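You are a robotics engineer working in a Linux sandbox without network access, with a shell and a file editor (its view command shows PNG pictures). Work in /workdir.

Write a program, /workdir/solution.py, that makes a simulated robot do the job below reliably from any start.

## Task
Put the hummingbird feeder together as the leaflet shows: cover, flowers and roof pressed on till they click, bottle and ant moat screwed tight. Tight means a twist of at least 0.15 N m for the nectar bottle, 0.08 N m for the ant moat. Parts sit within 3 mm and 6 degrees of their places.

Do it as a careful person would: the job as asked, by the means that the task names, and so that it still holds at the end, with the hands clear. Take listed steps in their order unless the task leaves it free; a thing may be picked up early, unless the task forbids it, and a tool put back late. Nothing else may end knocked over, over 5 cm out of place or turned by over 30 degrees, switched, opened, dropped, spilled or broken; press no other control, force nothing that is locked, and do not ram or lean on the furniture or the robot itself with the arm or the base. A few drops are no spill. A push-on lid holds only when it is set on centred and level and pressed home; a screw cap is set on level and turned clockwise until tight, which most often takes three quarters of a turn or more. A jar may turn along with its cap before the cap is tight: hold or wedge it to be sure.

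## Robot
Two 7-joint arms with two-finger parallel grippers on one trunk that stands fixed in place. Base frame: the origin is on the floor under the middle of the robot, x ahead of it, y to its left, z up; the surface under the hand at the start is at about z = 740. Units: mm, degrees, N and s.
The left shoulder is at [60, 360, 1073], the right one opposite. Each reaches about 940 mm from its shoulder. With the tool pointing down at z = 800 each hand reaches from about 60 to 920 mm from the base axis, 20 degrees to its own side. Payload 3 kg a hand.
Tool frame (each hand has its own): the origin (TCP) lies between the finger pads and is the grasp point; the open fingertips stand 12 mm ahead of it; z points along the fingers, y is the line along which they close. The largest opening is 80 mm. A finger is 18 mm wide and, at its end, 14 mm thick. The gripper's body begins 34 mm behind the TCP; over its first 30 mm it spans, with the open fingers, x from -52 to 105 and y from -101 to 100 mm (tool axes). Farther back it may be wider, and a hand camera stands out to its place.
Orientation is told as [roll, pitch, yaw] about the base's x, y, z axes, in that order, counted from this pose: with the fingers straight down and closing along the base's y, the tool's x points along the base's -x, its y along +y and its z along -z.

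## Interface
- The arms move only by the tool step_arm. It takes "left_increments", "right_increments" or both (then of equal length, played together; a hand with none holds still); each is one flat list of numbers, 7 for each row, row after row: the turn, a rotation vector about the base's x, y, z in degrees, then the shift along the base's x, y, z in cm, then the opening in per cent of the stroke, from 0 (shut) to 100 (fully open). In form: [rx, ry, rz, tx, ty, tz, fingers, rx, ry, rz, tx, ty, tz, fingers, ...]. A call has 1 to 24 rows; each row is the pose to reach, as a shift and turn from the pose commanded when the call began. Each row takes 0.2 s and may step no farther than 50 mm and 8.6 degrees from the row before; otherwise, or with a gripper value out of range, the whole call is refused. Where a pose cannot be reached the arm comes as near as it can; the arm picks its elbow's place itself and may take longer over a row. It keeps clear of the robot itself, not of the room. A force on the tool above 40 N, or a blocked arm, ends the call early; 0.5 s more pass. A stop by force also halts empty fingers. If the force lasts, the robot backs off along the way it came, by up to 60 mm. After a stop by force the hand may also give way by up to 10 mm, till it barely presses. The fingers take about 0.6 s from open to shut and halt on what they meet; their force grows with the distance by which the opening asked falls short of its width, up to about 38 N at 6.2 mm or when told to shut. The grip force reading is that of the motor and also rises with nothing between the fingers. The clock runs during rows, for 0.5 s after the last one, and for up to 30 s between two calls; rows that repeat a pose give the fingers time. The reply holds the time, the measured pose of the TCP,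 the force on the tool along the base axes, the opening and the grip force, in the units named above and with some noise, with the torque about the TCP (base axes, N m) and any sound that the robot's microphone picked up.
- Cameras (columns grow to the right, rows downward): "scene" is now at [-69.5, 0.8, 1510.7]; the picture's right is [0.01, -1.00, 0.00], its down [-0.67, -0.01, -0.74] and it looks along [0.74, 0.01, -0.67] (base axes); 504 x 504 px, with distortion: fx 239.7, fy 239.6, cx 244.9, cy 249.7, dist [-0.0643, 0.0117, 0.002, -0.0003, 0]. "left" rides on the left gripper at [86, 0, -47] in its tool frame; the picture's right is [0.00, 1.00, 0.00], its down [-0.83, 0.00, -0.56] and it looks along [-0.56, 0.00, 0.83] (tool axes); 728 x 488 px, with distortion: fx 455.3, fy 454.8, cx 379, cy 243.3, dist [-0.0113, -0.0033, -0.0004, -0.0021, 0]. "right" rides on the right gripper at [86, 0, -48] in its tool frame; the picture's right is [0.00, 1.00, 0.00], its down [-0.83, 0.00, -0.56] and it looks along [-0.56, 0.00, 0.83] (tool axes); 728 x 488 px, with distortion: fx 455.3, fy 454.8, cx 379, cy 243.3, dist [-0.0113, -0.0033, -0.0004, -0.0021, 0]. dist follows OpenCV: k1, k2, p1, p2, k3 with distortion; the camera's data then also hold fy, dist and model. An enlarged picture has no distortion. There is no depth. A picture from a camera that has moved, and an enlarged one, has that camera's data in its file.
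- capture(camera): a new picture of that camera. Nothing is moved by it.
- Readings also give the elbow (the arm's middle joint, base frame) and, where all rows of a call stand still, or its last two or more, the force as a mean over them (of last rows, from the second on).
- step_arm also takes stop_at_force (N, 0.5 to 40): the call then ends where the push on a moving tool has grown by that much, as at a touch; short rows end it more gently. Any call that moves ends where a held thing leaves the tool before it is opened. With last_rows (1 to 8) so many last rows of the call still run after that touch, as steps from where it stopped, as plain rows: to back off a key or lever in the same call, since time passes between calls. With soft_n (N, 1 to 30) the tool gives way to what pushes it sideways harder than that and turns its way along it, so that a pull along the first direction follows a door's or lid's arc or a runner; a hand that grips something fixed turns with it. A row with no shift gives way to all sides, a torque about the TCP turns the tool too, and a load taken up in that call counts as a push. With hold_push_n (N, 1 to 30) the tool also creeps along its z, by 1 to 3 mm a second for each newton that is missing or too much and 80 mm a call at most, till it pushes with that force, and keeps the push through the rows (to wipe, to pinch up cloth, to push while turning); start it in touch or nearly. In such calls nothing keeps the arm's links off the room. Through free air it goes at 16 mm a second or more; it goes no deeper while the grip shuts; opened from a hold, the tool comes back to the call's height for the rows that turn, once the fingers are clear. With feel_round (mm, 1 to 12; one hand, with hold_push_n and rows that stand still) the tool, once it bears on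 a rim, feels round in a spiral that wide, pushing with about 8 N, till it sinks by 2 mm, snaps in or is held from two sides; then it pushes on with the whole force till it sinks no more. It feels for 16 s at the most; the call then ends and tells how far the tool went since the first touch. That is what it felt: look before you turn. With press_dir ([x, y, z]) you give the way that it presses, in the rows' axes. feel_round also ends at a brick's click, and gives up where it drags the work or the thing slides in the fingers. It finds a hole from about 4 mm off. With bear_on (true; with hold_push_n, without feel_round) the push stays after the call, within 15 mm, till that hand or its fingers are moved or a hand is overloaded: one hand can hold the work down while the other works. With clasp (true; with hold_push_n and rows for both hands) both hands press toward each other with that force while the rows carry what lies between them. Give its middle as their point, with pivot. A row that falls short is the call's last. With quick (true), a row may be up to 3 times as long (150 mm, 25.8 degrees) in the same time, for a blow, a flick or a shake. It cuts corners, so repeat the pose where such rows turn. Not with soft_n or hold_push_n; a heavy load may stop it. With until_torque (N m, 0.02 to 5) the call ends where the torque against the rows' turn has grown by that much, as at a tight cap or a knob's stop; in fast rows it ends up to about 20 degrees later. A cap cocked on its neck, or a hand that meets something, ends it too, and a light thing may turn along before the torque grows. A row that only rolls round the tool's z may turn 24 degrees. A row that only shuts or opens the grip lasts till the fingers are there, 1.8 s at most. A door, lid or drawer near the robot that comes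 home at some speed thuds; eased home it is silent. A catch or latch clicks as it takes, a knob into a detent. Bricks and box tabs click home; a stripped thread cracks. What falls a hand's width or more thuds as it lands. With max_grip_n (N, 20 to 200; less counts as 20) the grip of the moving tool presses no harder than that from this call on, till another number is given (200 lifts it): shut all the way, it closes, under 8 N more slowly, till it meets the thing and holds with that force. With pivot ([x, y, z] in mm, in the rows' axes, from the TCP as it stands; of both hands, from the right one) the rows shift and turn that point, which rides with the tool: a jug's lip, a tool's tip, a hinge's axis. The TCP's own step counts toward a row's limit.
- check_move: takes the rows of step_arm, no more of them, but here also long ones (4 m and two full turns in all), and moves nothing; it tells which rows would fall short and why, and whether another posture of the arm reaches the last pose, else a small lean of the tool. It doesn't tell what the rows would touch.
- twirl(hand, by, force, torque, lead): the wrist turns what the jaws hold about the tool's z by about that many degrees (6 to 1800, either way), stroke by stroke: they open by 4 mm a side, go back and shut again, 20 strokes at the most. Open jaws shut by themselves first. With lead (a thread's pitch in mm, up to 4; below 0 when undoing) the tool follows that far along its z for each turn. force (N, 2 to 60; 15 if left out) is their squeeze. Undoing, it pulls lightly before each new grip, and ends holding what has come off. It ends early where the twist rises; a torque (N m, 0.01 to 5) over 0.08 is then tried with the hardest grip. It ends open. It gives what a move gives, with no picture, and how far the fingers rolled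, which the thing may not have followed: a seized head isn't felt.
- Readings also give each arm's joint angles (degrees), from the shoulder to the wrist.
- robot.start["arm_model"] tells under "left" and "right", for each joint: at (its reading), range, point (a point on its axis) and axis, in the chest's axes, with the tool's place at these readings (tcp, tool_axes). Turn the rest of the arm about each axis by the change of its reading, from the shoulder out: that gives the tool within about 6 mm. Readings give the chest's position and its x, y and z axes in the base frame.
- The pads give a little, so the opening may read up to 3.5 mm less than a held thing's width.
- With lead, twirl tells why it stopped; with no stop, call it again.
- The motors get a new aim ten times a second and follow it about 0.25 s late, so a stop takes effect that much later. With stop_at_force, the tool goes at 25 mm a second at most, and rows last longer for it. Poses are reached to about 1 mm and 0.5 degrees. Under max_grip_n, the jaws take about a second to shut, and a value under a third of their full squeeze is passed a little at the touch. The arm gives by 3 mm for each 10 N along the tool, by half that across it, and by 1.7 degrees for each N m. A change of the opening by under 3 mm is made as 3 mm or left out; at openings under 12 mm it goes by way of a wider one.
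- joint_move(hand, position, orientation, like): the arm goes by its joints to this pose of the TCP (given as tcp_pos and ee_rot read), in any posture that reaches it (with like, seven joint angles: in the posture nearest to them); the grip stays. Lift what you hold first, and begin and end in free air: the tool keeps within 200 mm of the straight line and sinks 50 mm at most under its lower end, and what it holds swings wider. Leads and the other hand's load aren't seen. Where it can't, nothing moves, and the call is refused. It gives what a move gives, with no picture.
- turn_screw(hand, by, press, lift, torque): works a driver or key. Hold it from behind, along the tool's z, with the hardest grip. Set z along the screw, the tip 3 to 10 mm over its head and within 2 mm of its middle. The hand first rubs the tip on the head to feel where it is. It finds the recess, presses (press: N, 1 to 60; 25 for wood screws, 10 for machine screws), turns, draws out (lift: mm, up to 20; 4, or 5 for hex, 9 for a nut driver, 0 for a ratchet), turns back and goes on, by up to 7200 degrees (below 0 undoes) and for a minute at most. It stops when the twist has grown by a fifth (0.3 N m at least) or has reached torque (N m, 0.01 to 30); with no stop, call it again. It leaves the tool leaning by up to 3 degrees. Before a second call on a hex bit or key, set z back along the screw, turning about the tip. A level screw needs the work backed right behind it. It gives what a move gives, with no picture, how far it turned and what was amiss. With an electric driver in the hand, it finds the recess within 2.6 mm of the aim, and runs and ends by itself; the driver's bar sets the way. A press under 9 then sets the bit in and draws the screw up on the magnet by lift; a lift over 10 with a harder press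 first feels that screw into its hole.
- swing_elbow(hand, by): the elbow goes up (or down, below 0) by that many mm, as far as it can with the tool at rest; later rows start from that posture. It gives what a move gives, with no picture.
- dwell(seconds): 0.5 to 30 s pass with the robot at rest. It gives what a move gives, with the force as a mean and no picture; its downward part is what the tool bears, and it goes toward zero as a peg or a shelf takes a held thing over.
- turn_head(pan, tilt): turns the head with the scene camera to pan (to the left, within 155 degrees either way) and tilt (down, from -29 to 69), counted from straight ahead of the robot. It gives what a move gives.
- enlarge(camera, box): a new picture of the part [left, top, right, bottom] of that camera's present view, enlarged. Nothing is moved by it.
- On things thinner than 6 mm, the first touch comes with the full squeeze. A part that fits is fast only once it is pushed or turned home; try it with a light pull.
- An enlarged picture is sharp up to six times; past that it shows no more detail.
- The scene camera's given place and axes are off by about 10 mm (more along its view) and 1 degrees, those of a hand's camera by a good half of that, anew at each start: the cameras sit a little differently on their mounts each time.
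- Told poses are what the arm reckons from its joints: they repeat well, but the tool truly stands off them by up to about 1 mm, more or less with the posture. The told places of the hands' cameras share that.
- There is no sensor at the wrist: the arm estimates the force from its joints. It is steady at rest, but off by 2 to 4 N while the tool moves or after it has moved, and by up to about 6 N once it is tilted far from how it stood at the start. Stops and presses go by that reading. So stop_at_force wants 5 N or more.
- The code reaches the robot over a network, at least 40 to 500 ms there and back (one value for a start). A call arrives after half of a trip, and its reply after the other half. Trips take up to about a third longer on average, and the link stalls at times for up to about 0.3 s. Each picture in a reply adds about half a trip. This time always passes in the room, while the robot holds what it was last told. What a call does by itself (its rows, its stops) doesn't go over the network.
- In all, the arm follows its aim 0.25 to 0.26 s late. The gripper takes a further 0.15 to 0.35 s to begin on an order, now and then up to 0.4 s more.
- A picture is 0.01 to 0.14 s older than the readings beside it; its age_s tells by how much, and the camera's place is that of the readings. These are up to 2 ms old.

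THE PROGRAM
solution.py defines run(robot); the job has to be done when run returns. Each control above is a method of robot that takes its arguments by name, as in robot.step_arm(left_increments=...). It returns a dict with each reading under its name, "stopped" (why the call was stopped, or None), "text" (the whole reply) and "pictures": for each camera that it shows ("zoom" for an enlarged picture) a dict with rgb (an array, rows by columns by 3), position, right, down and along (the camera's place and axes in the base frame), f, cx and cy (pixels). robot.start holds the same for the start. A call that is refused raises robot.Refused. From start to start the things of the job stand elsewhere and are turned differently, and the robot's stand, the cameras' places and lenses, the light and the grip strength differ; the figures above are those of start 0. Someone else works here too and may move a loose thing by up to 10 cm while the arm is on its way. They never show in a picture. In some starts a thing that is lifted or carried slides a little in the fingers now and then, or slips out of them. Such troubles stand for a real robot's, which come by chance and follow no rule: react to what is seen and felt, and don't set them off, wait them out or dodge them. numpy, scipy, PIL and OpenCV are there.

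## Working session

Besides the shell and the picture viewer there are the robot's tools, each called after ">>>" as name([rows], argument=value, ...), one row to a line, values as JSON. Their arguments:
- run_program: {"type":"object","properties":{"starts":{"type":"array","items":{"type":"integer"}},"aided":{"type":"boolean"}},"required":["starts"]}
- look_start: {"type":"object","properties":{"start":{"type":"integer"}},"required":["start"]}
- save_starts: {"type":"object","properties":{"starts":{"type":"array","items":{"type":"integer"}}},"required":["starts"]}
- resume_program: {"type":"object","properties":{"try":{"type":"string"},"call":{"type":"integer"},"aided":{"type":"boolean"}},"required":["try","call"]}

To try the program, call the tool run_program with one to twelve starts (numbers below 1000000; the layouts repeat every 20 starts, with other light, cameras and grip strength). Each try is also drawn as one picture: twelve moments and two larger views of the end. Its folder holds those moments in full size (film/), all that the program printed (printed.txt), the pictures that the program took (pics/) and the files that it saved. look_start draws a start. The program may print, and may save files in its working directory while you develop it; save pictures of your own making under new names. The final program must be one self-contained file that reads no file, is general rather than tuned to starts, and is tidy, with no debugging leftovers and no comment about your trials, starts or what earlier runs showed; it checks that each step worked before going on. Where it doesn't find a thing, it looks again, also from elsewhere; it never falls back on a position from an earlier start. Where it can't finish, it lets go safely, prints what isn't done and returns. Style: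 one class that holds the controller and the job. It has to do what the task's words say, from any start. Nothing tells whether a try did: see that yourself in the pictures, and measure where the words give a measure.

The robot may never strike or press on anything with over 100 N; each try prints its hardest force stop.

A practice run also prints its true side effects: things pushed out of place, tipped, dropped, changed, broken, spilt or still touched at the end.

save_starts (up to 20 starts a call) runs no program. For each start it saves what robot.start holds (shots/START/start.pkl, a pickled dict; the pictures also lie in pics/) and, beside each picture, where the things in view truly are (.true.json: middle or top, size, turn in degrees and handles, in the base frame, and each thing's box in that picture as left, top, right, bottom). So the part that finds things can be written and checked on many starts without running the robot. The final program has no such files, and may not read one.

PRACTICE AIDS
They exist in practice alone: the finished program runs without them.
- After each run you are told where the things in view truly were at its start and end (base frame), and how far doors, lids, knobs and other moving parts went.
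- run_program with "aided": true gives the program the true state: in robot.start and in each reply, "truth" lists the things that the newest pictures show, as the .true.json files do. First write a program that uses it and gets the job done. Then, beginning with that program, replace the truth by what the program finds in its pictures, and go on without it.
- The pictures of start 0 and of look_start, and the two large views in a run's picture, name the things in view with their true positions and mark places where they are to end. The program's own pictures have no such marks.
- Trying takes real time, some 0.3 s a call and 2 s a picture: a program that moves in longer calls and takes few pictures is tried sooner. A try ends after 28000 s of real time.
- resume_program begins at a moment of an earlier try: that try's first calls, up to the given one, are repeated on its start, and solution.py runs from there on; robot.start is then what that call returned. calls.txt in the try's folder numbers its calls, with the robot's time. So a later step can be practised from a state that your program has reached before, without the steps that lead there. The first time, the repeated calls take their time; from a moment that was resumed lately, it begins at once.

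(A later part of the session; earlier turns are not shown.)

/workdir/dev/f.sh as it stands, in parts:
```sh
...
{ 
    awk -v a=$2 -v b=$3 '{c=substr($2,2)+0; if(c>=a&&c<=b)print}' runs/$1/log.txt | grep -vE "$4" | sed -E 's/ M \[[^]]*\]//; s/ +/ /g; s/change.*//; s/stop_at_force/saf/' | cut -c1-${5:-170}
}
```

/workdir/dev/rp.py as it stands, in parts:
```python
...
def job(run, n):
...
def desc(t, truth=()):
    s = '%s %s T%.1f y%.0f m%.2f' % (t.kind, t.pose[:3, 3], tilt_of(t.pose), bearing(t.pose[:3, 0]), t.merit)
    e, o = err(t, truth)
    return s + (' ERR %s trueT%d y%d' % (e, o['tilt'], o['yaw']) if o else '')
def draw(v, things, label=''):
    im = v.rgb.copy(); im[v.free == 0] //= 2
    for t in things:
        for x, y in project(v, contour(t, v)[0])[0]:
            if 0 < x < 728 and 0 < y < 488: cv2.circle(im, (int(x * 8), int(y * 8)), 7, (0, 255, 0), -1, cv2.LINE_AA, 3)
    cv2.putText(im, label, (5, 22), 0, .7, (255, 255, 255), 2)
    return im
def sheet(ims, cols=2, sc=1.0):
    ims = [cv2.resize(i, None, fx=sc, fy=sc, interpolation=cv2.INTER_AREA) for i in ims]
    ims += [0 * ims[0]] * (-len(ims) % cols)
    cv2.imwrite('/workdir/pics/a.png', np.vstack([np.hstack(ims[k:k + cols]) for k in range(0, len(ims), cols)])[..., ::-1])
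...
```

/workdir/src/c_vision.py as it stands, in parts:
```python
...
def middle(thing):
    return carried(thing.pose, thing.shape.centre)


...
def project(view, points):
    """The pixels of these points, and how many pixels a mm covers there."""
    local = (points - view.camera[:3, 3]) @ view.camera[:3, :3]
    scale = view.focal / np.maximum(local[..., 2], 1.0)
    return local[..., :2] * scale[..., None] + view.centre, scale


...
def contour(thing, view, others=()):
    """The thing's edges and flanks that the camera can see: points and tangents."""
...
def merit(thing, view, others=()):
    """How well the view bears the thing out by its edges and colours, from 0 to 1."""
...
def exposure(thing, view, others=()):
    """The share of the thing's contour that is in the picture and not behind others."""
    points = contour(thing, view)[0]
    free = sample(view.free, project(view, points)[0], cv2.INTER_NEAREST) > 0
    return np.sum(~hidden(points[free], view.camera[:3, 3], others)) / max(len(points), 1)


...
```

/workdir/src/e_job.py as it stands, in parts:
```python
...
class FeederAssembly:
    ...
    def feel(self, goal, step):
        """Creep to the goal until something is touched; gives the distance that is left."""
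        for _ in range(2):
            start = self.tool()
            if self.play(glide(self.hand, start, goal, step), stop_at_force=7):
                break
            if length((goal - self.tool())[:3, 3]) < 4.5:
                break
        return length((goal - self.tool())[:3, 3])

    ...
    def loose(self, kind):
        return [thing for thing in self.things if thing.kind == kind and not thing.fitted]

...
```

>>> run_program(starts=[13,14,15,16,18,19,1,3,5,7], aided=true)

```text
start 13: the program ran to its end; ended at 1043 s after 514 calls; force stops 0; side effects: none; picture: runs/029_start13/film.png
truly, at the start (base frame, mm): feeder basin middle [708.0, 57.0, 757.0], turned 123.0 degrees; perch ring middle [740.0, 399.0, 757.0], turned -92.0 degrees; neck washer middle [666.0, 256.0, 754.0], turned -92.0 degrees; feeder cover middle [755.0, -155.0, 762.0], turned -90.0 degrees; feeder flower middle [628.0, -118.0, 759.0], turned -90.0 degrees; feeder flower middle [634.0, -174.0, 759.0], turned -67.0 degrees; feeder flower middle [518.0, -222.0, 752.0], turned -72.0 degrees; feeder flower middle [508.0, -131.0, 752.0], turned -118.0 degrees; feeder flower middle [628.0, -342.0, 759.0], turned 2.0 degrees; nectar bottle middle [770.0, -265.0, 808.0], turned -90.0 degrees; copper roof middle [791.0, 252.0, 769.0], turned -92.0 degrees; ant moat middle [710.0, -335.0, 775.0], turned -90.0 degrees; perch tray middle [739.0, 354.0, 748.0], turned -92.0 degrees; flower tray middle [710.0, -230.0, 751.0], turned -90.0 degrees
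truly, at the end (base frame, mm): feeder basin middle [509.0, 62.0, 757.0], turned -16.0 degrees; perch ring middle [509.0, 61.0, 756.0], turned -130.0 degrees; neck washer middle [508.0, 63.0, 784.0], turned -152.0 degrees; feeder cover middle [509.0, 62.0, 786.0], turned -60.0 degrees; feeder flower middle [474.0, 42.0, 788.0], turned -140.0 degrees; feeder flower middle [479.0, 88.0, 788.0], turned 12.0 degrees; feeder flower middle [524.0, 99.0, 788.0], turned -12.0 degrees; feeder flower middle [548.0, 58.0, 788.0], turned -172.0 degrees; feeder flower middle [517.0, 23.0, 788.0], turned 47.0 degrees; nectar bottle middle [509.0, 62.0, 851.0], turned -137.0 degrees; copper roof middle [509.0, 62.0, 928.0], turned 16.0 degrees; ant moat middle [509.0, 62.0, 970.0], turned 85.0 degrees; yellow t-shirt middle [660.0, 702.0, 762.0], its own corners (two of the hem, then the upper outer ends) [[683.0, 651.0, 743.0], [654.0, 706.0, 742.0], [722.0, 734.0, 741.0], [545.0, 658.0, 741.0]], the middle of its top edge [625.0, 747.0, 742.0], 22% lying open
The feeder is assembled.

start 14: the program ran to its end; ended at 1037 s after 505 calls; force stops 0; side effects: none; picture: runs/029_start14/film.png
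truly, at the start (base frame, mm): feeder basin middle [716.0, 257.0, 757.0], turned -72.0 degrees; perch ring middle [683.0, 622.0, 757.0], turned -97.0 degrees; neck washer middle [596.0, 486.0, 754.0], turned -97.0 degrees; feeder cover middle [732.0, 40.0, 762.0], turned -92.0 degrees; feeder flower middle [606.0, 82.0, 759.0], turned -92.0 degrees; feeder flower middle [570.0, -10.0, 756.0], turned 43.0 degrees; feeder flower middle [456.0, 19.0, 752.0], turned -75.0 degrees; feeder flower middle [580.0, -93.0, 756.0], turned 99.0 degrees; feeder flower middle [598.0, -142.0, 759.0], turned 0.0 degrees; nectar bottle middle [743.0, -71.0, 808.0], turned -92.0 degrees; copper roof middle [720.0, 471.0, 769.0], turned -97.0 degrees; ant moat middle [680.0, -138.0, 775.0], turned -92.0 degrees; flower tray middle [684.0, -33.0, 751.0], turned -92.0 degrees; perch tray middle [677.0, 577.0, 748.0], turned -97.0 degrees
truly, at the end (base frame, mm): feeder basin middle [452.0, 205.0, 757.0], turned -4.0 degrees; perch ring middle [453.0, 205.0, 756.0], turned 101.0 degrees; neck washer middle [452.0, 205.0, 785.0], turned 50.0 degrees; feeder cover middle [452.0, 205.0, 786.0], turned 91.0 degrees; feeder flower middle [465.0, 168.0, 788.0], turned 115.0 degrees; feeder flower middle [492.0, 206.0, 788.0], turned 133.0 degrees; feeder flower middle [420.0, 181.0, 788.0], turned 170.0 degrees; feeder flower middle [463.0, 244.0, 788.0], turned 33.0 degrees; feeder flower middle [419.0, 228.0, 788.0], turned -158.0 degrees; nectar bottle middle [452.0, 205.0, 851.0], turned 30.0 degrees; copper roof middle [452.0, 205.0, 928.0], turned 3.0 degrees; ant moat middle [452.0, 205.0, 970.0], turned 68.0 degrees; perch tray middle [677.0, 577.0, 748.0], turned -97.0 degrees
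The feeder is assembled.

start 15: the program ran to its end; ended at 989 s after 493 calls; force stops 0; side effects: none; picture: runs/029_start15/film.png
truly, at the start (base frame, mm): feeder basin middle [649.0, 86.0, 757.0], turned 18.0 degrees; perch ring middle [638.0, 425.0, 757.0], turned -92.0 degrees; neck washer middle [564.0, 282.0, 754.0], turned -92.0 degrees; feeder cover middle [678.0, -106.0, 762.0], turned -92.0 degrees; feeder flower middle [552.0, -65.0, 759.0], turned -92.0 degrees; feeder flower middle [404.0, -221.0, 752.0], turned -47.0 degrees; feeder flower middle [529.0, -231.0, 755.0], turned 101.0 degrees; feeder flower middle [411.0, -77.0, 752.0], turned -53.0 degrees; feeder flower middle [545.0, -289.0, 759.0], turned 0.0 degrees; nectar bottle middle [690.0, -217.0, 808.0], turned -92.0 degrees; copper roof middle [689.0, 278.0, 769.0], turned -92.0 degrees; ant moat middle [628.0, -285.0, 775.0], turned -92.0 degrees; flower tray middle [631.0, -180.0, 751.0], turned -92.0 degrees; perch tray middle [637.0, 380.0, 748.0], turned -92.0 degrees; feeder leaflet middle [915.0, 31.0, 873.0], turned -99.0 degrees
truly, at the end (base frame, mm): feeder basin middle [447.0, 103.0, 757.0], turned -85.0 degrees; perch ring middle [446.0, 102.0, 756.0], turned -110.0 degrees; neck washer middle [446.0, 104.0, 784.0], turned -140.0 degrees; feeder cover middle [447.0, 103.0, 786.0], turned -79.0 degrees; feeder flower middle [407.0, 95.0, 788.0], turned -159.0 degrees; feeder flower middle [427.0, 138.0, 788.0], turned -9.0 degrees; feeder flower middle [483.0, 86.0, 788.0], turned -116.0 degrees; feeder flower middle [474.0, 132.0, 788.0], turned -86.0 degrees; feeder flower middle [442.0, 63.0, 788.0], turned 57.0 degrees; nectar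 bottle middle [447.0, 103.0, 851.0], turned -123.0 degrees; copper roof middle [447.0, 103.0, 928.0], turned 19.0 degrees; ant moat middle [447.0, 103.0, 970.0], turned 91.0 degrees; yellow t-shirt middle [560.0, 752.0, 762.0], its own corners (two of the hem, then the upper outer ends) [[583.0, 701.0, 743.0], [554.0, 756.0, 742.0], [622.0, 784.0, 741.0], [445.0, 708.0, 741.0]], the middle of its top edge [525.0, 797.0, 742.0], 22% lying open
The feeder is assembled.

start 16: the program ran to its end; ended at 591 s after 257 calls; force stops 0; side effects: none; picture: runs/029_start16/film.png
truly, at the start (base frame, mm): feeder basin middle [631.0, 116.0, 757.0], turned -124.0 degrees; perch ring middle [616.0, 450.0, 757.0], turned -96.0 degrees; neck washer middle [530.0, 314.0, 754.0], turned -96.0 degrees; feeder cover middle [655.0, -155.0, 762.0], turned -90.0 degrees; feeder flower middle [528.0, -118.0, 759.0], turned -90.0 degrees; feeder flower middle [454.0, -305.0, 751.0], turned -93.0 degrees; feeder flower middle [458.0, -120.0, 751.0], turned -87.0 degrees; feeder flower middle [406.0, -186.0, 752.0], turned -48.0 degrees; feeder flower middle [528.0, -342.0, 759.0], turned 2.0 degrees; nectar bottle middle [670.0, -265.0, 808.0], turned -90.0 degrees; copper roof middle [655.0, 300.0, 769.0], turned -96.0 degrees; ant moat middle [610.0, -335.0, 775.0], turned -90.0 degrees; flower tray middle [610.0, -230.0, 751.0], turned -90.0 degrees; perch tray middle [611.0, 405.0, 748.0], turned -96.0 degrees
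truly, at the end (base frame, mm): feeder basin middle [483.0, 80.0, 757.0], turned 112.0 degrees; perch ring middle [484.0, 80.0, 756.0], turned -138.0 degrees; neck washer middle [482.0, 81.0, 785.0], turned -156.0 degrees; feeder cover middle [483.0, 80.0, 786.0], turned -54.0 degrees; feeder flower middle [450.0, 104.0, 788.0], turned -18.0 degrees; feeder flower middle [495.0, 42.0, 788.0], turned 21.0 degrees; feeder flower middle [450.0, 57.0, 788.0], turned 154.0 degrees; feeder flower middle [523.0, 80.0, 788.0], turned -96.0 degrees; feeder flower middle [495.0, 118.0, 788.0], turned 42.0 degrees; nectar bottle middle [670.0, -265.0, 808.0], turned -90.0 degrees; copper roof middle [655.0, 300.0, 769.0], turned -96.0 degrees; ant moat middle [610.0, -335.0, 775.0], turned -90.0 degrees; yellow t-shirt middle [560.0, 702.0, 762.0], its own corners (two of the hem, then the upper outer ends) [[583.0, 651.0, 743.0], [554.0, 706.0, 742.0], [622.0, 734.0, 741.0], [445.0, 658.0, 741.0]], the middle of its top edge [525.0, 747.0, 742.0], 22% lying open; perch tray middle [611.0, 405.0, 748.0], turned -96.0 degrees
Mishap: the washer has slipped out.
Mishap: the washer is not where it was seen.
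Mishap: the washer is not where it was seen.
Mishap: the washer is not where it was seen.
Mishap: the washer is not where it was seen.
Mishap: the washer is not where it was seen.
Mishap: the washer is not where it was seen.
Not done: washer, bottle, roof, moat

start 18: the program ran to its end; ended at 1067 s after 499 calls; force stops 0; side effects: none; picture: runs/029_start18/film.png
truly, at the start (base frame, mm): feeder basin middle [582.0, 135.0, 757.0], turned -144.0 degrees; perch ring middle [644.0, 545.0, 757.0], turned -99.0 degrees; neck washer middle [552.0, 413.0, 754.0], turned -99.0 degrees; feeder cover middle [655.0, -55.0, 762.0], turned -90.0 degrees; feeder flower middle [528.0, -18.0, 759.0], turned -90.0 degrees; feeder flower middle [464.0, -39.0, 751.0], turned -77.0 degrees; feeder flower middle [437.0, -145.0, 752.0], turned 137.0 degrees; feeder flower middle [550.0, -151.0, 756.0], turned 85.0 degrees; feeder flower middle [528.0, -242.0, 759.0], turned 2.0 degrees; nectar bottle middle [670.0, -165.0, 808.0], turned -90.0 degrees; copper roof middle [676.0, 394.0, 769.0], turned -99.0 degrees; ant moat middle [610.0, -235.0, 775.0], turned -90.0 degrees; flower tray middle [610.0, -130.0, 751.0], turned -90.0 degrees; perch tray middle [637.0, 501.0, 748.0], turned -99.0 degrees
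truly, at the end (base frame, mm): feeder basin middle [480.0, 166.0, 757.0], turned 136.0 degrees; perch ring middle [480.0, 167.0, 756.0], turned -90.0 degrees; neck washer middle [479.0, 167.0, 785.0], turned -113.0 degrees; feeder cover middle [480.0, 166.0, 786.0], turned -50.0 degrees; feeder flower middle [446.0, 187.0, 788.0], turned -9.0 degrees; feeder flower middle [495.0, 129.0, 788.0], turned -120.0 degrees; feeder flower middle [520.0, 169.0, 788.0], turned -156.0 degrees; feeder flower middle [449.0, 141.0, 788.0], turned 33.0 degrees; feeder flower middle [489.0, 205.0, 788.0], turned 51.0 degrees; nectar bottle middle [480.0, 166.0, 851.0], turned -122.0 degrees; copper roof middle [480.0, 166.0, 928.0], turned 7.0 degrees; ant moat middle [480.0, 166.0, 970.0], turned 93.0 degrees; yellow t-shirt middle [560.0, 802.0, 762.0], its own corners (two of the hem, then the upper outer ends) [[583.0, 751.0, 743.0], [554.0, 806.0, 742.0], [622.0, 834.0, 741.0], [445.0, 758.0, 741.0]], the middle of its top edge [525.0, 847.0, 742.0], 22% lying open; perch tray middle [637.0, 501.0, 748.0], turned -99.0 degrees
The feeder is assembled.

start 19: the program ran to its end; ended at 669 s after 272 calls; force stops 0; side effects: none; picture: runs/029_start19/film.png
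truly, at the start (base frame, mm): feeder basin middle [629.0, 205.0, 757.0], turned -76.0 degrees; perch ring middle [625.0, 551.0, 757.0], turned -104.0 degrees; neck washer middle [523.0, 427.0, 754.0], turned -104.0 degrees; feeder cover middle [686.0, -17.0, 762.0], turned -98.0 degrees; feeder flower middle [565.0, 36.0, 759.0], turned -98.0 degrees; feeder flower middle [380.0, -47.0, 752.0], turned 7.0 degrees; feeder flower middle [534.0, -147.0, 755.0], turned 156.0 degrees; feeder flower middle [415.0, 26.0, 752.0], turned 95.0 degrees; feeder flower middle [535.0, -185.0, 759.0], turned -6.0 degrees; nectar bottle middle [686.0, -128.0, 808.0], turned -98.0 degrees; copper roof middle [644.0, 397.0, 769.0], turned -104.0 degrees; ant moat middle [617.0, -190.0, 775.0], turned -98.0 degrees; flower tray middle [631.0, -86.0, 751.0], turned -98.0 degrees; feeder leaflet middle [908.0, 260.0, 873.0], turned -92.0 degrees; perch tray middle [615.0, 508.0, 748.0], turned -104.0 degrees
truly, at the end (base frame, mm): feeder basin middle [449.0, 188.0, 757.0], turned 157.0 degrees; perch ring middle [449.0, 188.0, 756.0], turned -125.0 degrees; neck washer middle [448.0, 189.0, 785.0], turned -142.0 degrees; feeder cover middle [449.0, 188.0, 786.0], turned -102.0 degrees; feeder flower middle [409.0, 196.0, 788.0], turned -29.0 degrees; feeder flower middle [444.0, 228.0, 788.0], turned -54.0 degrees; feeder flower middle [476.0, 159.0, 788.0], turned 162.0 degrees; feeder flower middle [485.0, 205.0, 788.0], turned 156.0 degrees; feeder flower middle [429.0, 153.0, 788.0], turned -36.0 degrees; nectar bottle middle [686.0, -128.0, 808.0], turned -98.0 degrees; copper roof middle [644.0, 397.0, 769.0], turned -104.0 degrees; ant moat middle [617.0, -190.0,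 775.0], turned -98.0 degrees; perch tray middle [615.0, 508.0, 748.0], turned -104.0 degrees; yellow t-shirt middle [560.0, 852.0, 762.0], its own corners (two of the hem, then the upper outer ends) [[583.0, 801.0, 743.0], [554.0, 856.0, 742.0], [622.0, 884.0, 741.0], [445.0, 808.0, 741.0]], the middle of its top edge [525.0, 897.0, 742.0], 22% lying open
Mishap: the washer has slipped out.
Mishap: the washer is not where it was seen.
Mishap: there is no way to take hold of the washer.
Mishap: the washer is not where it was seen.
Mishap: the washer is not where it was seen.
Mishap: there is no way to take hold of the washer.
Mishap: the arm was stopped on its way.
Not done: washer, bottle, roof, moat

start 1: the program ran to its end; ended at 1094 s after 540 calls; force stops 0; side effects: none; picture: runs/029_start1/film.png
truly, at the start (base frame, mm): feeder basin middle [621.0, 231.0, 757.0], turned -5.0 degrees; perch ring middle [627.0, 580.0, 757.0], turned -92.0 degrees; neck washer middle [553.0, 437.0, 754.0], turned -92.0 degrees; feeder cover middle [655.0, -5.0, 762.0], turned -90.0 degrees; feeder flower middle [528.0, 32.0, 759.0], turned -90.0 degrees; feeder flower middle [379.0, -65.0, 752.0], turned -34.0 degrees; feeder flower middle [351.0, -123.0, 752.0], turned 99.0 degrees; feeder flower middle [431.0, -30.0, 752.0], turned 178.0 degrees; feeder flower middle [528.0, -192.0, 759.0], turned 2.0 degrees; nectar bottle middle [670.0, -115.0, 808.0], turned -90.0 degrees; copper roof middle [678.0, 434.0, 769.0], turned -92.0 degrees; ant moat middle [610.0, -185.0, 775.0], turned -90.0 degrees; flower tray middle [610.0, -80.0, 751.0], turned -90.0 degrees; perch tray middle [626.0, 535.0, 748.0], turned -92.0 degrees; feeder leaflet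 middle [898.0, 200.0, 873.0], turned -84.0 degrees
truly, at the end (base frame, mm): feeder basin middle [427.0, 208.0, 757.0], turned 88.0 degrees; perch ring middle [426.0, 209.0, 756.0], turned 124.0 degrees; neck washer middle [428.0, 207.0, 785.0], turned 69.0 degrees; feeder cover middle [427.0, 208.0, 786.0], turned 98.0 degrees; feeder flower middle [392.0, 227.0, 788.0], turned 171.0 degrees; feeder flower middle [444.0, 172.0, 788.0], turned 164.0 degrees; feeder flower middle [467.0, 213.0, 788.0], turned 25.0 degrees; feeder flower middle [398.0, 180.0, 788.0], turned 102.0 degrees; feeder flower middle [434.0, 247.0, 788.0], turned -124.0 degrees; nectar bottle middle [427.0, 208.0, 851.0], turned 59.0 degrees; copper roof middle [427.0, 208.0, 928.0], turned -36.0 degrees; ant moat middle [427.0, 208.0, 970.0], turned 99.0 degrees; perch tray middle [626.0, 535.0, 748.0], turned -92.0 degrees; yellow t-shirt middle [560.0, 852.0, 762.0], its own corners (two of the hem, then the upper outer ends) [[583.0, 801.0, 743.0], [554.0, 856.0, 742.0], [622.0, 884.0, 741.0], [445.0, 808.0, 741.0]], the middle of its top edge [525.0, 897.0, 742.0], 22% lying open
Mishap: the fingers met something at the flower.
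Mishap: the washer has slipped out.
Mishap: the washer is not where it was seen.
Mishap: there is no way to take hold of the washer.
The feeder is assembled.

start 3: the program ran to its end; ended at 965 s after 491 calls; force stops 0; side effects: none; picture: runs/029_start3/film.png
truly, at the start (base frame, mm): feeder basin middle [746.0, 196.0, 757.0], turned -112.0 degrees; perch ring middle [734.0, 524.0, 757.0], turned -94.0 degrees; neck washer middle [654.0, 384.0, 754.0], turned -94.0 degrees; feeder cover middle [763.0, -51.0, 762.0], turned -93.0 degrees; feeder flower middle [638.0, -7.0, 759.0], turned -93.0 degrees; feeder flower middle [454.0, -99.0, 752.0], turned 138.0 degrees; feeder flower middle [659.0, -166.0, 755.0], turned -16.0 degrees; feeder flower middle [603.0, -179.0, 756.0], turned -129.0 degrees; feeder flower middle [627.0, -231.0, 759.0], turned -1.0 degrees; nectar bottle middle [772.0, -161.0, 808.0], turned -93.0 degrees; copper roof middle [779.0, 375.0, 769.0], turned -94.0 degrees; ant moat middle [709.0, -228.0, 775.0], turned -93.0 degrees; flower tray middle [714.0, -123.0, 751.0], turned -93.0 degrees
truly, at the end (base frame, mm): feeder basin middle [469.0, 73.0, 757.0], turned 154.0 degrees; perch ring middle [469.0, 74.0, 756.0], turned -101.0 degrees; neck washer middle [468.0, 74.0, 784.0], turned -110.0 degrees; feeder cover middle [469.0, 73.0, 786.0], turned -11.0 degrees; feeder flower middle [451.0, 109.0, 788.0], turned -59.0 degrees; feeder flower middle [498.0, 101.0, 788.0], turned -99.0 degrees; feeder flower middle [504.0, 54.0, 788.0], turned 115.0 degrees; feeder flower middle [461.0, 34.0, 788.0], turned 164.0 degrees; feeder flower middle [429.0, 68.0, 788.0], turned 133.0 degrees; nectar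 bottle middle [469.0, 73.0, 851.0], turned -136.0 degrees; copper roof middle [469.0, 73.0, 928.0], turned -9.0 degrees; ant moat middle [469.0, 73.0, 970.0], turned 77.0 degrees; yellow t-shirt middle [660.0, 802.0, 762.0], its own corners (two of the hem, then the upper outer ends) [[683.0, 751.0, 743.0], [654.0, 806.0, 742.0], [722.0, 834.0, 741.0], [545.0, 758.0, 741.0]], the middle of its top edge [625.0, 847.0, 742.0], 22% lying open
The feeder is assembled.

start 5: the program ran to its end; ended at 1052 s after 504 calls; force stops 0; side effects: none; picture: runs/029_start5/film.png
truly, at the start (base frame, mm): feeder basin middle [703.0, 182.0, 757.0], turned 5.0 degrees; perch ring middle [629.0, 538.0, 757.0], turned -93.0 degrees; neck washer middle [551.0, 397.0, 754.0], turned -93.0 degrees; feeder cover middle [655.0, -55.0, 762.0], turned -90.0 degrees; feeder flower middle [528.0, -18.0, 759.0], turned -90.0 degrees; feeder flower middle [394.0, -113.0, 752.0], turned -41.0 degrees; feeder flower middle [557.0, -67.0, 756.0], turned 165.0 degrees; feeder flower middle [377.0, -201.0, 752.0], turned -33.0 degrees; feeder flower middle [528.0, -242.0, 759.0], turned 2.0 degrees; nectar bottle middle [670.0, -165.0, 808.0], turned -90.0 degrees; copper roof middle [676.0, 390.0, 769.0], turned -93.0 degrees; ant moat middle [610.0, -235.0, 775.0], turned -90.0 degrees; flower tray middle [610.0, -130.0, 751.0], turned -90.0 degrees; perch tray middle [627.0, 493.0, 748.0], turned -93.0 degrees
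truly, at the end (base frame, mm): feeder basin middle [473.0, 182.0, 757.0], turned 95.0 degrees; perch ring middle [473.0, 182.0, 756.0], turned 94.0 degrees; neck washer middle [473.0, 180.0, 784.0], turned 61.0 degrees; feeder cover middle [473.0, 182.0, 786.0], turned 121.0 degrees; feeder flower middle [433.0, 185.0, 788.0], turned 127.0 degrees; feeder flower middle [503.0, 155.0, 788.0], turned -162.0 degrees; feeder flower middle [464.0, 221.0, 788.0], turned 51.0 degrees; feeder flower middle [457.0, 145.0, 788.0], turned 152.0 degrees; feeder flower middle [507.0, 202.0, 788.0], turned -168.0 degrees; nectar bottle middle [473.0, 182.0, 851.0], turned 49.0 degrees; copper roof middle [473.0, 182.0, 928.0], turned 7.0 degrees; ant moat middle [473.0, 182.0, 970.0], turned 83.0 degrees; yellow t-shirt middle [560.0, 802.0, 762.0], its own corners (two of the hem, then the upper outer ends) [[583.0, 751.0, 743.0], [554.0, 806.0, 742.0], [622.0, 834.0, 741.0], [445.0, 758.0, 741.0]], the middle of its top edge [525.0, 847.0, 742.0], 22% lying open; perch tray middle [627.0, 493.0, 748.0], turned -93.0 degrees
The feeder is assembled.

start 7: the program ran to its end; ended at 600 s after 266 calls; force stops 0; side effects: none; picture: runs/029_start7/film.png
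truly, at the start (base frame, mm): feeder basin middle [598.0, 163.0, 757.0], turned -19.0 degrees; perch ring middle [620.0, 493.0, 757.0], turned -83.0 degrees; neck washer middle [567.0, 341.0, 754.0], turned -83.0 degrees; feeder cover middle [655.0, -55.0, 762.0], turned -90.0 degrees; feeder flower middle [528.0, -18.0, 759.0], turned -90.0 degrees; feeder flower middle [457.0, -52.0, 751.0], turned -123.0 degrees; feeder flower middle [554.0, -142.0, 756.0], turned 33.0 degrees; feeder flower middle [335.0, -84.0, 752.0], turned 143.0 degrees; feeder flower middle [528.0, -242.0, 759.0], turned 2.0 degrees; nectar bottle middle [670.0, -165.0, 808.0], turned -90.0 degrees; copper roof middle [691.0, 355.0, 769.0], turned -83.0 degrees; ant moat middle [610.0, -235.0, 775.0], turned -90.0 degrees; flower tray middle [610.0, -130.0, 751.0], turned -90.0 degrees; perch tray middle [625.0, 448.0, 748.0], turned -83.0 degrees; feeder leaflet middle [943.0, 201.0, 873.0], turned -92.0 degrees
truly, at the end (base frame, mm): feeder basin middle [433.0, 159.0, 757.0], turned -139.0 degrees; perch ring middle [433.0, 157.0, 756.0], turned -119.0 degrees; neck washer middle [433.0, 160.0, 785.0], turned -147.0 degrees; feeder cover middle [433.0, 159.0, 786.0], turned -89.0 degrees; feeder flower middle [420.0, 197.0, 788.0], turned -51.0 degrees; feeder flower middle [421.0, 121.0, 788.0], turned 160.0 degrees; feeder flower middle [465.0, 183.0, 788.0], turned -26.0 degrees; feeder flower middle [465.0, 136.0, 788.0], turned 169.0 degrees; feeder flower middle [393.0, 158.0, 788.0], turned -25.0 degrees; nectar bottle middle [670.0, -165.0, 808.0], turned -90.0 degrees; copper roof middle [691.0, 355.0, 769.0], turned -83.0 degrees; ant moat middle [610.0, -235.0,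 775.0], turned -90.0 degrees; yellow t-shirt middle [560.0, 802.0, 762.0], its own corners (two of the hem, then the upper outer ends) [[583.0, 751.0, 743.0], [554.0, 806.0, 742.0], [622.0, 834.0, 741.0], [445.0, 758.0, 741.0]], the middle of its top edge [525.0, 847.0, 742.0], 22% lying open; perch tray middle [625.0, 448.0, 748.0], turned -83.0 degrees
Mishap: the washer has slipped out.
Mishap: the washer is not where it was seen.
Mishap: the washer is not where it was seen.
Mishap: the washer is not where it was seen.
Mishap: the washer does not keep still.
Mishap: the washer is not where it was seen.
Mishap: the washer is not where it was seen.
Not done: washer, bottle, roof, moat
```

```bash
cd /workdir; for r in 029_start16 029_start19 029_start7 029_start1; do echo "## $r"; awk '/===== lay_in washer/{p=1} /===== screw_on bottle/{p=0} p' runs/$r/log.txt | grep -E "observe . washer|ARM|INHAND|held|deliver|measure|RAISE|search_f|new |LOOK" | sed -E 's/ M \[[^]]*\]//; s/ +/ /g; s/change.*//; s/stop_at_force/saf/; s/ tw.*//' | cut -c1-150 | head -30 | tail -26; done
```

```text
## 029_start16
 425.1 c188 LOOK 48 left [530.4 314.1 765.5]
 425.1 c188 held True m0.54 washer [531.8 313.8 751.8] T0.1 y1 m0.75 ERR [ 0.8 -0.2 -0.7] trueT1 y-96 
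 427.0 c189 INHAND washer true [-0.8 0. 11.1] believed [-1.4 0.1 11.2] tilt 0 slant0 z795
 427.0 c190 LOOK 49 left [530.2 314.2 795.1]
 427.0 c190 held True m0.51 washer [531.9 313.8 781.2] T0.3 y1 m0.75 ERR [ 0.9 -0.1 -0.3] trueT1 y-96 
 429.9 c192 LOOK 50 left [482. 82. 873.1]
 429.9 c193 LOOK 51 left [482. 82. 873.1]
 429.9 c193 held True m0.61 washer [482.5 80.4 859.1] T0.2 y-60 m0.75 ERR [ 0.5 -1.6 -0.4] trueT0 y-157 
 429.9 c193 held True m0.61 washer [482.6 80.2 858.9] T0.4 y-59 m0.75 ERR [ 0.6 -1.8 -0.6] trueT0 y-157 
 437.1 c196 INHAND washer true [-0.7 -0.5 10.6] believed [-2. 0.3 11.7] tilt 4 slant1 z817
 437.1 c196 ARM left {'saf': 7} [482.4, 82.6, 816.6] [0.0, 0.8, -80.5] F [-0.5, -0.4, -0.9] w 23.6 ['stopped in row 12 (left hand): touch']
 437.1 c197 LOOK 52 left [482.4 82.6 816.6]
 437.1 c197 held False m0.32 washer [483. 80.9 802.4] T0.0 y-60 m0.75 ERR [ 1. -1.1 -1.1] trueT4 y-158 
 437.1 c197 RAISE deliver RuntimeError('the washer has slipped out')
 437.1 c198 LOOK 53 left [482.4 82.6 816.6]
 437.1 c198 held False m0.34 washer [483. 80.9 802.4] T0.0 y-60 m0.75 ERR [ 1. -1.1 -1.1] trueT4 y-158 
 438.6 c199 ARM left {} [482.5, 82.6, 816.6] [0.1, 0.8, -80.5] F [-0.3, -0.3, -1.0] w 41.6 []
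 442.0 c202 LOOK 54 left [472.9 138.1 980. ]
 447.2 c204 LOOK 55 left [540.4 92.1 979.5]
 455.5 c207 LOOK 56 left [426.6 69.3 980.2]
 455.5 c207 new washer [830.8 238.9 755.4] T29.2 y179 m0.91 ERR [350. 157.9 -27.4] trueT0 y-156
 460.9 c209 LOOK 57 left [813. 238.9 875.5]
 460.9 c209 RAISE fetch RuntimeError('the washer is not where it was seen')
 464.5 c212 LOOK 58 left [774. 239.4 980.2]
 470.8 c214 LOOK 59 left [823.7 278.9 979.9]
 478.8 c217 LOOK 60 left [785.6 204.2 980.3]
## 029_start19
 504.4 c209 LOOK 51 left [522.9 427.5 765.7]
 504.4 c209 held True m0.50 washer [523. 427.4 751.7] T0.1 y0 m0.77 ERR [ 0. 0.4 -0.8] trueT0 y-104 
 506.7 c210 INHAND washer true [ 0.3 0.1 10.9] believed [-0.1 -0. 11.5] tilt 0 slant0 z795
 506.7 c211 LOOK 52 left [523.1 427.8 794.9]
 506.7 c211 held True m0.40 washer [523.7 427.4 780.7] T0.1 y0 m0.77 ERR [ 0.7 -0.6 -0.8] trueT0 y-104 
 509.6 c213 LOOK 53 left [448.9 187.4 873.8]
 509.6 c214 LOOK 54 left [448.9 187.4 873.8]
 509.6 c214 held True m0.53 washer [449.2 186.4 859.3] T0.4 y-36 m0.77 ERR [ 0.2 -1.6 -0.2] trueT0 y-140 
 509.6 c214 held True m0.58 washer [449.2 186.2 859.1] T0.5 y-36 m0.77 ERR [ 0.2 -1.8 -0.4] trueT0 y-140 
 517.9 c217 INHAND washer true [-0.2 -0.1 11.3] believed [-1.1 0. 12.2] tilt 5 slant0 z816
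 517.9 c217 ARM left {'saf': 7} [448.1, 190.2, 816.3] [-0.3, 0.0, -71.4] F [-0.6, 2.4, 0.8] w 23.4 ['stopped in row 12 (left hand): touch']
 517.9 c218 LOOK 55 left [448.1 190.2 816.3]
 517.9 c218 held False m0.30 washer [448.4 189.1 801.6] T0.1 y-35 m0.77 ERR [ 0.4 -0.9 -0.9] trueT5 y-140 
 517.9 c218 RAISE deliver RuntimeError('the washer has slipped out')
 517.9 c219 LOOK 56 left [448.1 190.2 816.3]
 517.9 c219 held False m0.31 washer [448.4 189.1 801.6] T0.1 y-35 m0.77 ERR [ 0.4 -0.9 -0.9] trueT5 y-140 
 520.4 c220 ARM left {} [448.0, 190.2, 816.3] [-0.3, -0.1, -71.4] F [-0.7, 2.6, 0.9] w 42.3 []
 524.2 c223 LOOK 57 left [430.4 244. 980. ]
 524.2 c223 new washer [788.8 115.3 759. ] T29.5 y-178 m0.75 ERR [342. -73.7 -23.8] trueT0 y-142
 530.4 c225 LOOK 58 left [772.6 130.3 878. ]
 530.4 c225 RAISE fetch RuntimeError('the washer is not where it was seen')
 535.4 c228 LOOK 59 left [731.8 124.6 981.6]
 535.4 c228 new washer [1048.4 -253.4 753.6] T33.9 y168 m0.70 ERR [ 601.8 -442.4 -29.3] trueT0 y-142
 535.4 c228 RAISE plan_pick RuntimeError('there is no way to take hold of the washer')
 546.9 c232 LOOK 60 right [ 825.7 -298.9 979.3]
 551.8 c234 LOOK 61 right [ 823.1 -244.8 980.4]
## 029_start7
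 466.1 c207 LOOK 52 left [566.5 341.7 765.6]
 466.1 c207 held True m0.63 washer [566.7 341.7 751.9] T0.5 y-0 m0.78 ERR [-0.3 0.7 -0.6] trueT0 y-84 
 468.4 c208 INHAND washer true [-0.2 -0.7 11.1] believed [-0.2 0.1 11.2] tilt 0 slant0 z796
 468.4 c209 LOOK 53 left [567. 341.8 796.1]
 468.4 c209 held True m0.48 washer [567.8 341.6 782.2] T1.0 y-0 m0.78 ERR [ 0.8 0.6 -0.3] trueT0 y-84 
 471.6 c211 LOOK 54 left [430.8 158.5 873.5]
 471.6 c212 LOOK 55 left [430.8 158.5 873.5]
 471.6 c212 held True m0.53 washer [431.1 157.8 859.4] T0.2 y-53 m0.78 ERR [ 0.1 -0.2 -1.1] trueT1 y-137 
 471.6 c212 held True m0.52 washer [431.3 157.5 859.3] T0.4 y-53 m0.78 ERR [ 0.3 -0.5 -1.2] trueT1 y-137 
 475.0 c213 INHAND washer true [-0.9 -0.6 10.5] believed [-1.3 0.2 11.7] tilt 2 slant2 z874
 480.0 c215 ARM left {'saf': 7} [431.6, 161.3, 816.4] [-0.1, 1.3, -72.2] F [-1.7, 1.0, 5.7] w 23.7 []
 480.0 c216 LOOK 56 left [431.6 161.3 816.4]
 480.0 c216 held False m0.32 washer [432.1 160.4 802.2] T0.1 y-54 m0.78 ERR [ 0.1 -0.6 -1.3] trueT2 y-138 
 480.0 c216 RAISE deliver RuntimeError('the washer has slipped out')
 480.0 c217 LOOK 57 left [431.6 161.3 816.4]
 480.0 c217 held False m0.34 washer [432.1 160.4 802.2] T0.1 y-54 m0.78 ERR [ 0.1 -0.6 -1.3] trueT2 y-138 
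 482.9 c218 ARM left {} [431.6, 161.3, 816.5] [-0.1, 1.5, -72.2] F [0.1, -0.1, 0.2] w 41.9 []
 486.7 c221 LOOK 58 left [413.5 215.7 980.1]
 486.7 c221 new washer [ 510.3 -195.2 757. ] T29.9 y89 m0.79 ERR [ 77.1 -356.4 -25.9] trueT0 y-147
 497.1 c224 LOOK 59 right [ 494.8 -263.7 858.2]
 497.1 c224 RAISE fetch RuntimeError('the washer is not where it was seen')
 502.6 c227 LOOK 60 right [ 499. -253. 980.1]
 502.6 c227 new washer [831.5 78.4 757.3] T33.3 y175 m0.73 ERR [399.8 -81.7 -25.6] trueT0 y-147
 512.9 c230 LOOK 61 left [799.7 63.5 870.5]
 512.9 c230 RAISE fetch RuntimeError('the washer is not where it was seen')
 517.5 c233 LOOK 62 left [775.4 70.1 979.3]
## 029_start1
 421.4 c203 LOOK 51 left [552.4 437.4 766.2]
 421.4 c203 held True m0.55 washer [552.5 437.4 751.9] T0.2 y-0 m0.78 ERR [-0.5 0.4 0.4] trueT0 y-92 
 423.4 c204 INHAND washer true [ 0.3 -0.2 11.7] believed [-0.1 0.1 11.8] tilt 0 slant0 z797
 423.4 c205 LOOK 52 left [552.3 437.1 796.7]
 423.4 c205 held True m0.48 washer [552.8 437.1 782.2] T0.3 y-0 m0.78 ERR [ 0.8 0.1 -0.3] trueT0 y-92 
 425.9 c207 LOOK 53 left [434.3 208.2 874.3]
 425.9 c208 LOOK 54 left [434.3 208.2 874.3]
 425.9 c208 held True m0.64 washer [434.7 207.7 859.6] T0.2 y-47 m0.78 ERR [ 0.7 -0.2 0.1] trueT0 y-139 
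 425.9 c208 held True m0.67 washer [434.8 207.7 859.5] T0.2 y-47 m0.78 ERR [ 0.8 -0.3 -0. ] trueT0 y-139 
 433.5 c211 INHAND washer true [ 0.1 -0.1 11.5] believed [-0.7 0.3 12.3] tilt 4 slant1 z816
 433.5 c211 ARM left {'saf': 7} [433.2, 209.8, 816.5] [-0.1, 0.6, -64.3] F [-0.8, -0.7, 0.2] w 23.4 ['stopped in row 12 (left hand): touch']
 433.5 c212 LOOK 55 left [433.2 209.8 816.5]
 433.5 c212 held False m0.31 washer [433.7 209.4 801.7] T0.3 y-47 m0.78 ERR [ 0.7 -0.6 -0.8] trueT4 y-139 
 433.5 c212 RAISE deliver RuntimeError('the washer has slipped out')
 433.5 c213 LOOK 56 left [433.2 209.8 816.5]
 433.5 c213 held False m0.34 washer [433.7 209.4 801.7] T0.3 y-47 m0.78 ERR [ 0.7 -0.6 -0.8] trueT4 y-139 
 435.3 c214 ARM left {} [433.3, 209.6, 816.4] [-0.1, 0.6, -64.3] F [-0.7, -0.8, -0.1] w 42.5 []
 438.9 c217 LOOK 57 left [408.7 261.7 979.7]
 438.9 c217 new washer [789.8 181. 757.5] T28.9 y-165 m0.75 ERR [357. -28.7 -25.3] trueT0 y-148
 446.9 c219 LOOK 58 left [769.4 190.8 875.4]
 446.9 c219 RAISE fetch RuntimeError('the washer is not where it was seen')
 450.7 c222 LOOK 59 left [733.6 177.4 980.1]
 460.0 c224 ARM left {} [816.9, 216.3, 989.8] [0.0, 0.0, -148.9] F [-1.8, -1.2, -0.6] w 42.5 []
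 460.0 c225 LOOK 60 left [816.9 216.3 989.8]
 470.4 c228 LOOK 61 left [741.5 151.1 980. ]
 480.3 c231 LOOK 62 left [443.7 218.9 938.2]
```

```bash
cd /workdir && ls -l --time-style=full-iso runs/029_start*/log.txt runs/029_start*/v/001.pkl | awk '{print $7, $9}' | cut -c1-8,19- | sort | head -30; cat > dev/t3.py <<'E'
exec(open('dev/rp.py').read())
ims=[]
for run,n in (('029_16',56),('029_19',57),('029_7',58),('029_7',60)):
    j,v=job(run,n); j2,_=job(run,n+1); w=j2.loose('washer')[0]
    print(desc(w), len(contour(w,v)[0]), exposure(w,v), merit(w,v), project(v,middle(w)))
    im=draw(v,[],run); x,y=project(v,middle(w))[0].astype(int); cv2.circle(im,(x,y),22,(0,255,0),1); ims.append(im)
sheet(ims,2,1.0)
E
python3 dev/t3.py
```

```text
04:22:20 runs/029_start14/v/001.pkl
04:22:28 runs/029_start3/v/001.pkl
04:22:29 runs/029_start5/v/001.pkl
04:22:31 runs/029_start1/v/001.pkl
04:22:57 runs/029_start13/v/001.pkl
04:23:06 runs/029_start18/v/001.pkl
04:23:08 runs/029_start16/v/001.pkl
04:23:09 runs/029_start7/v/001.pkl
04:23:26 runs/029_start19/v/001.pkl
04:23:32 runs/029_start15/v/001.pkl
04:45:19 runs/029_start7/log.txt
04:45:46 runs/029_start16/log.txt
04:47:07 runs/029_start19/log.txt
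04:58:28 runs/029_start3/log.txt
05:00:29 runs/029_start15/log.txt
05:00:45 runs/029_start14/log.txt
05:01:19 runs/029_start13/log.txt
05:01:38 runs/029_start1/log.txt
05:02:32 runs/029_start18/log.txt
05:02:43 runs/029_start5/log.txt
washer [830.8 238.9 755.4] T29.2 y179 m0.91 145 0.6068965517241379 0.9070698602650973 (array([449.9, 480.5]), np.float64(0.8851355952069763))
washer [788.8 115.3 759. ] T29.5 y-178 m0.75 123 0.943089430894309 0.7529308854476819 (array([709.4, 370.6]), np.float64(1.1221610788166567))
washer [ 510.3 -195.2  757. ] T29.9 y89 m0.79 123 0.5934959349593496 0.7925724527394149 (array([338.7, 481.2]), np.float64(0.8973695622448051))
washer [831.5  78.4 757.3] T33.3 y175 m0.73 122 1.0 0.7347433527767705 (array([135.5, 455.6]), np.float64(0.8877744022780693))
```

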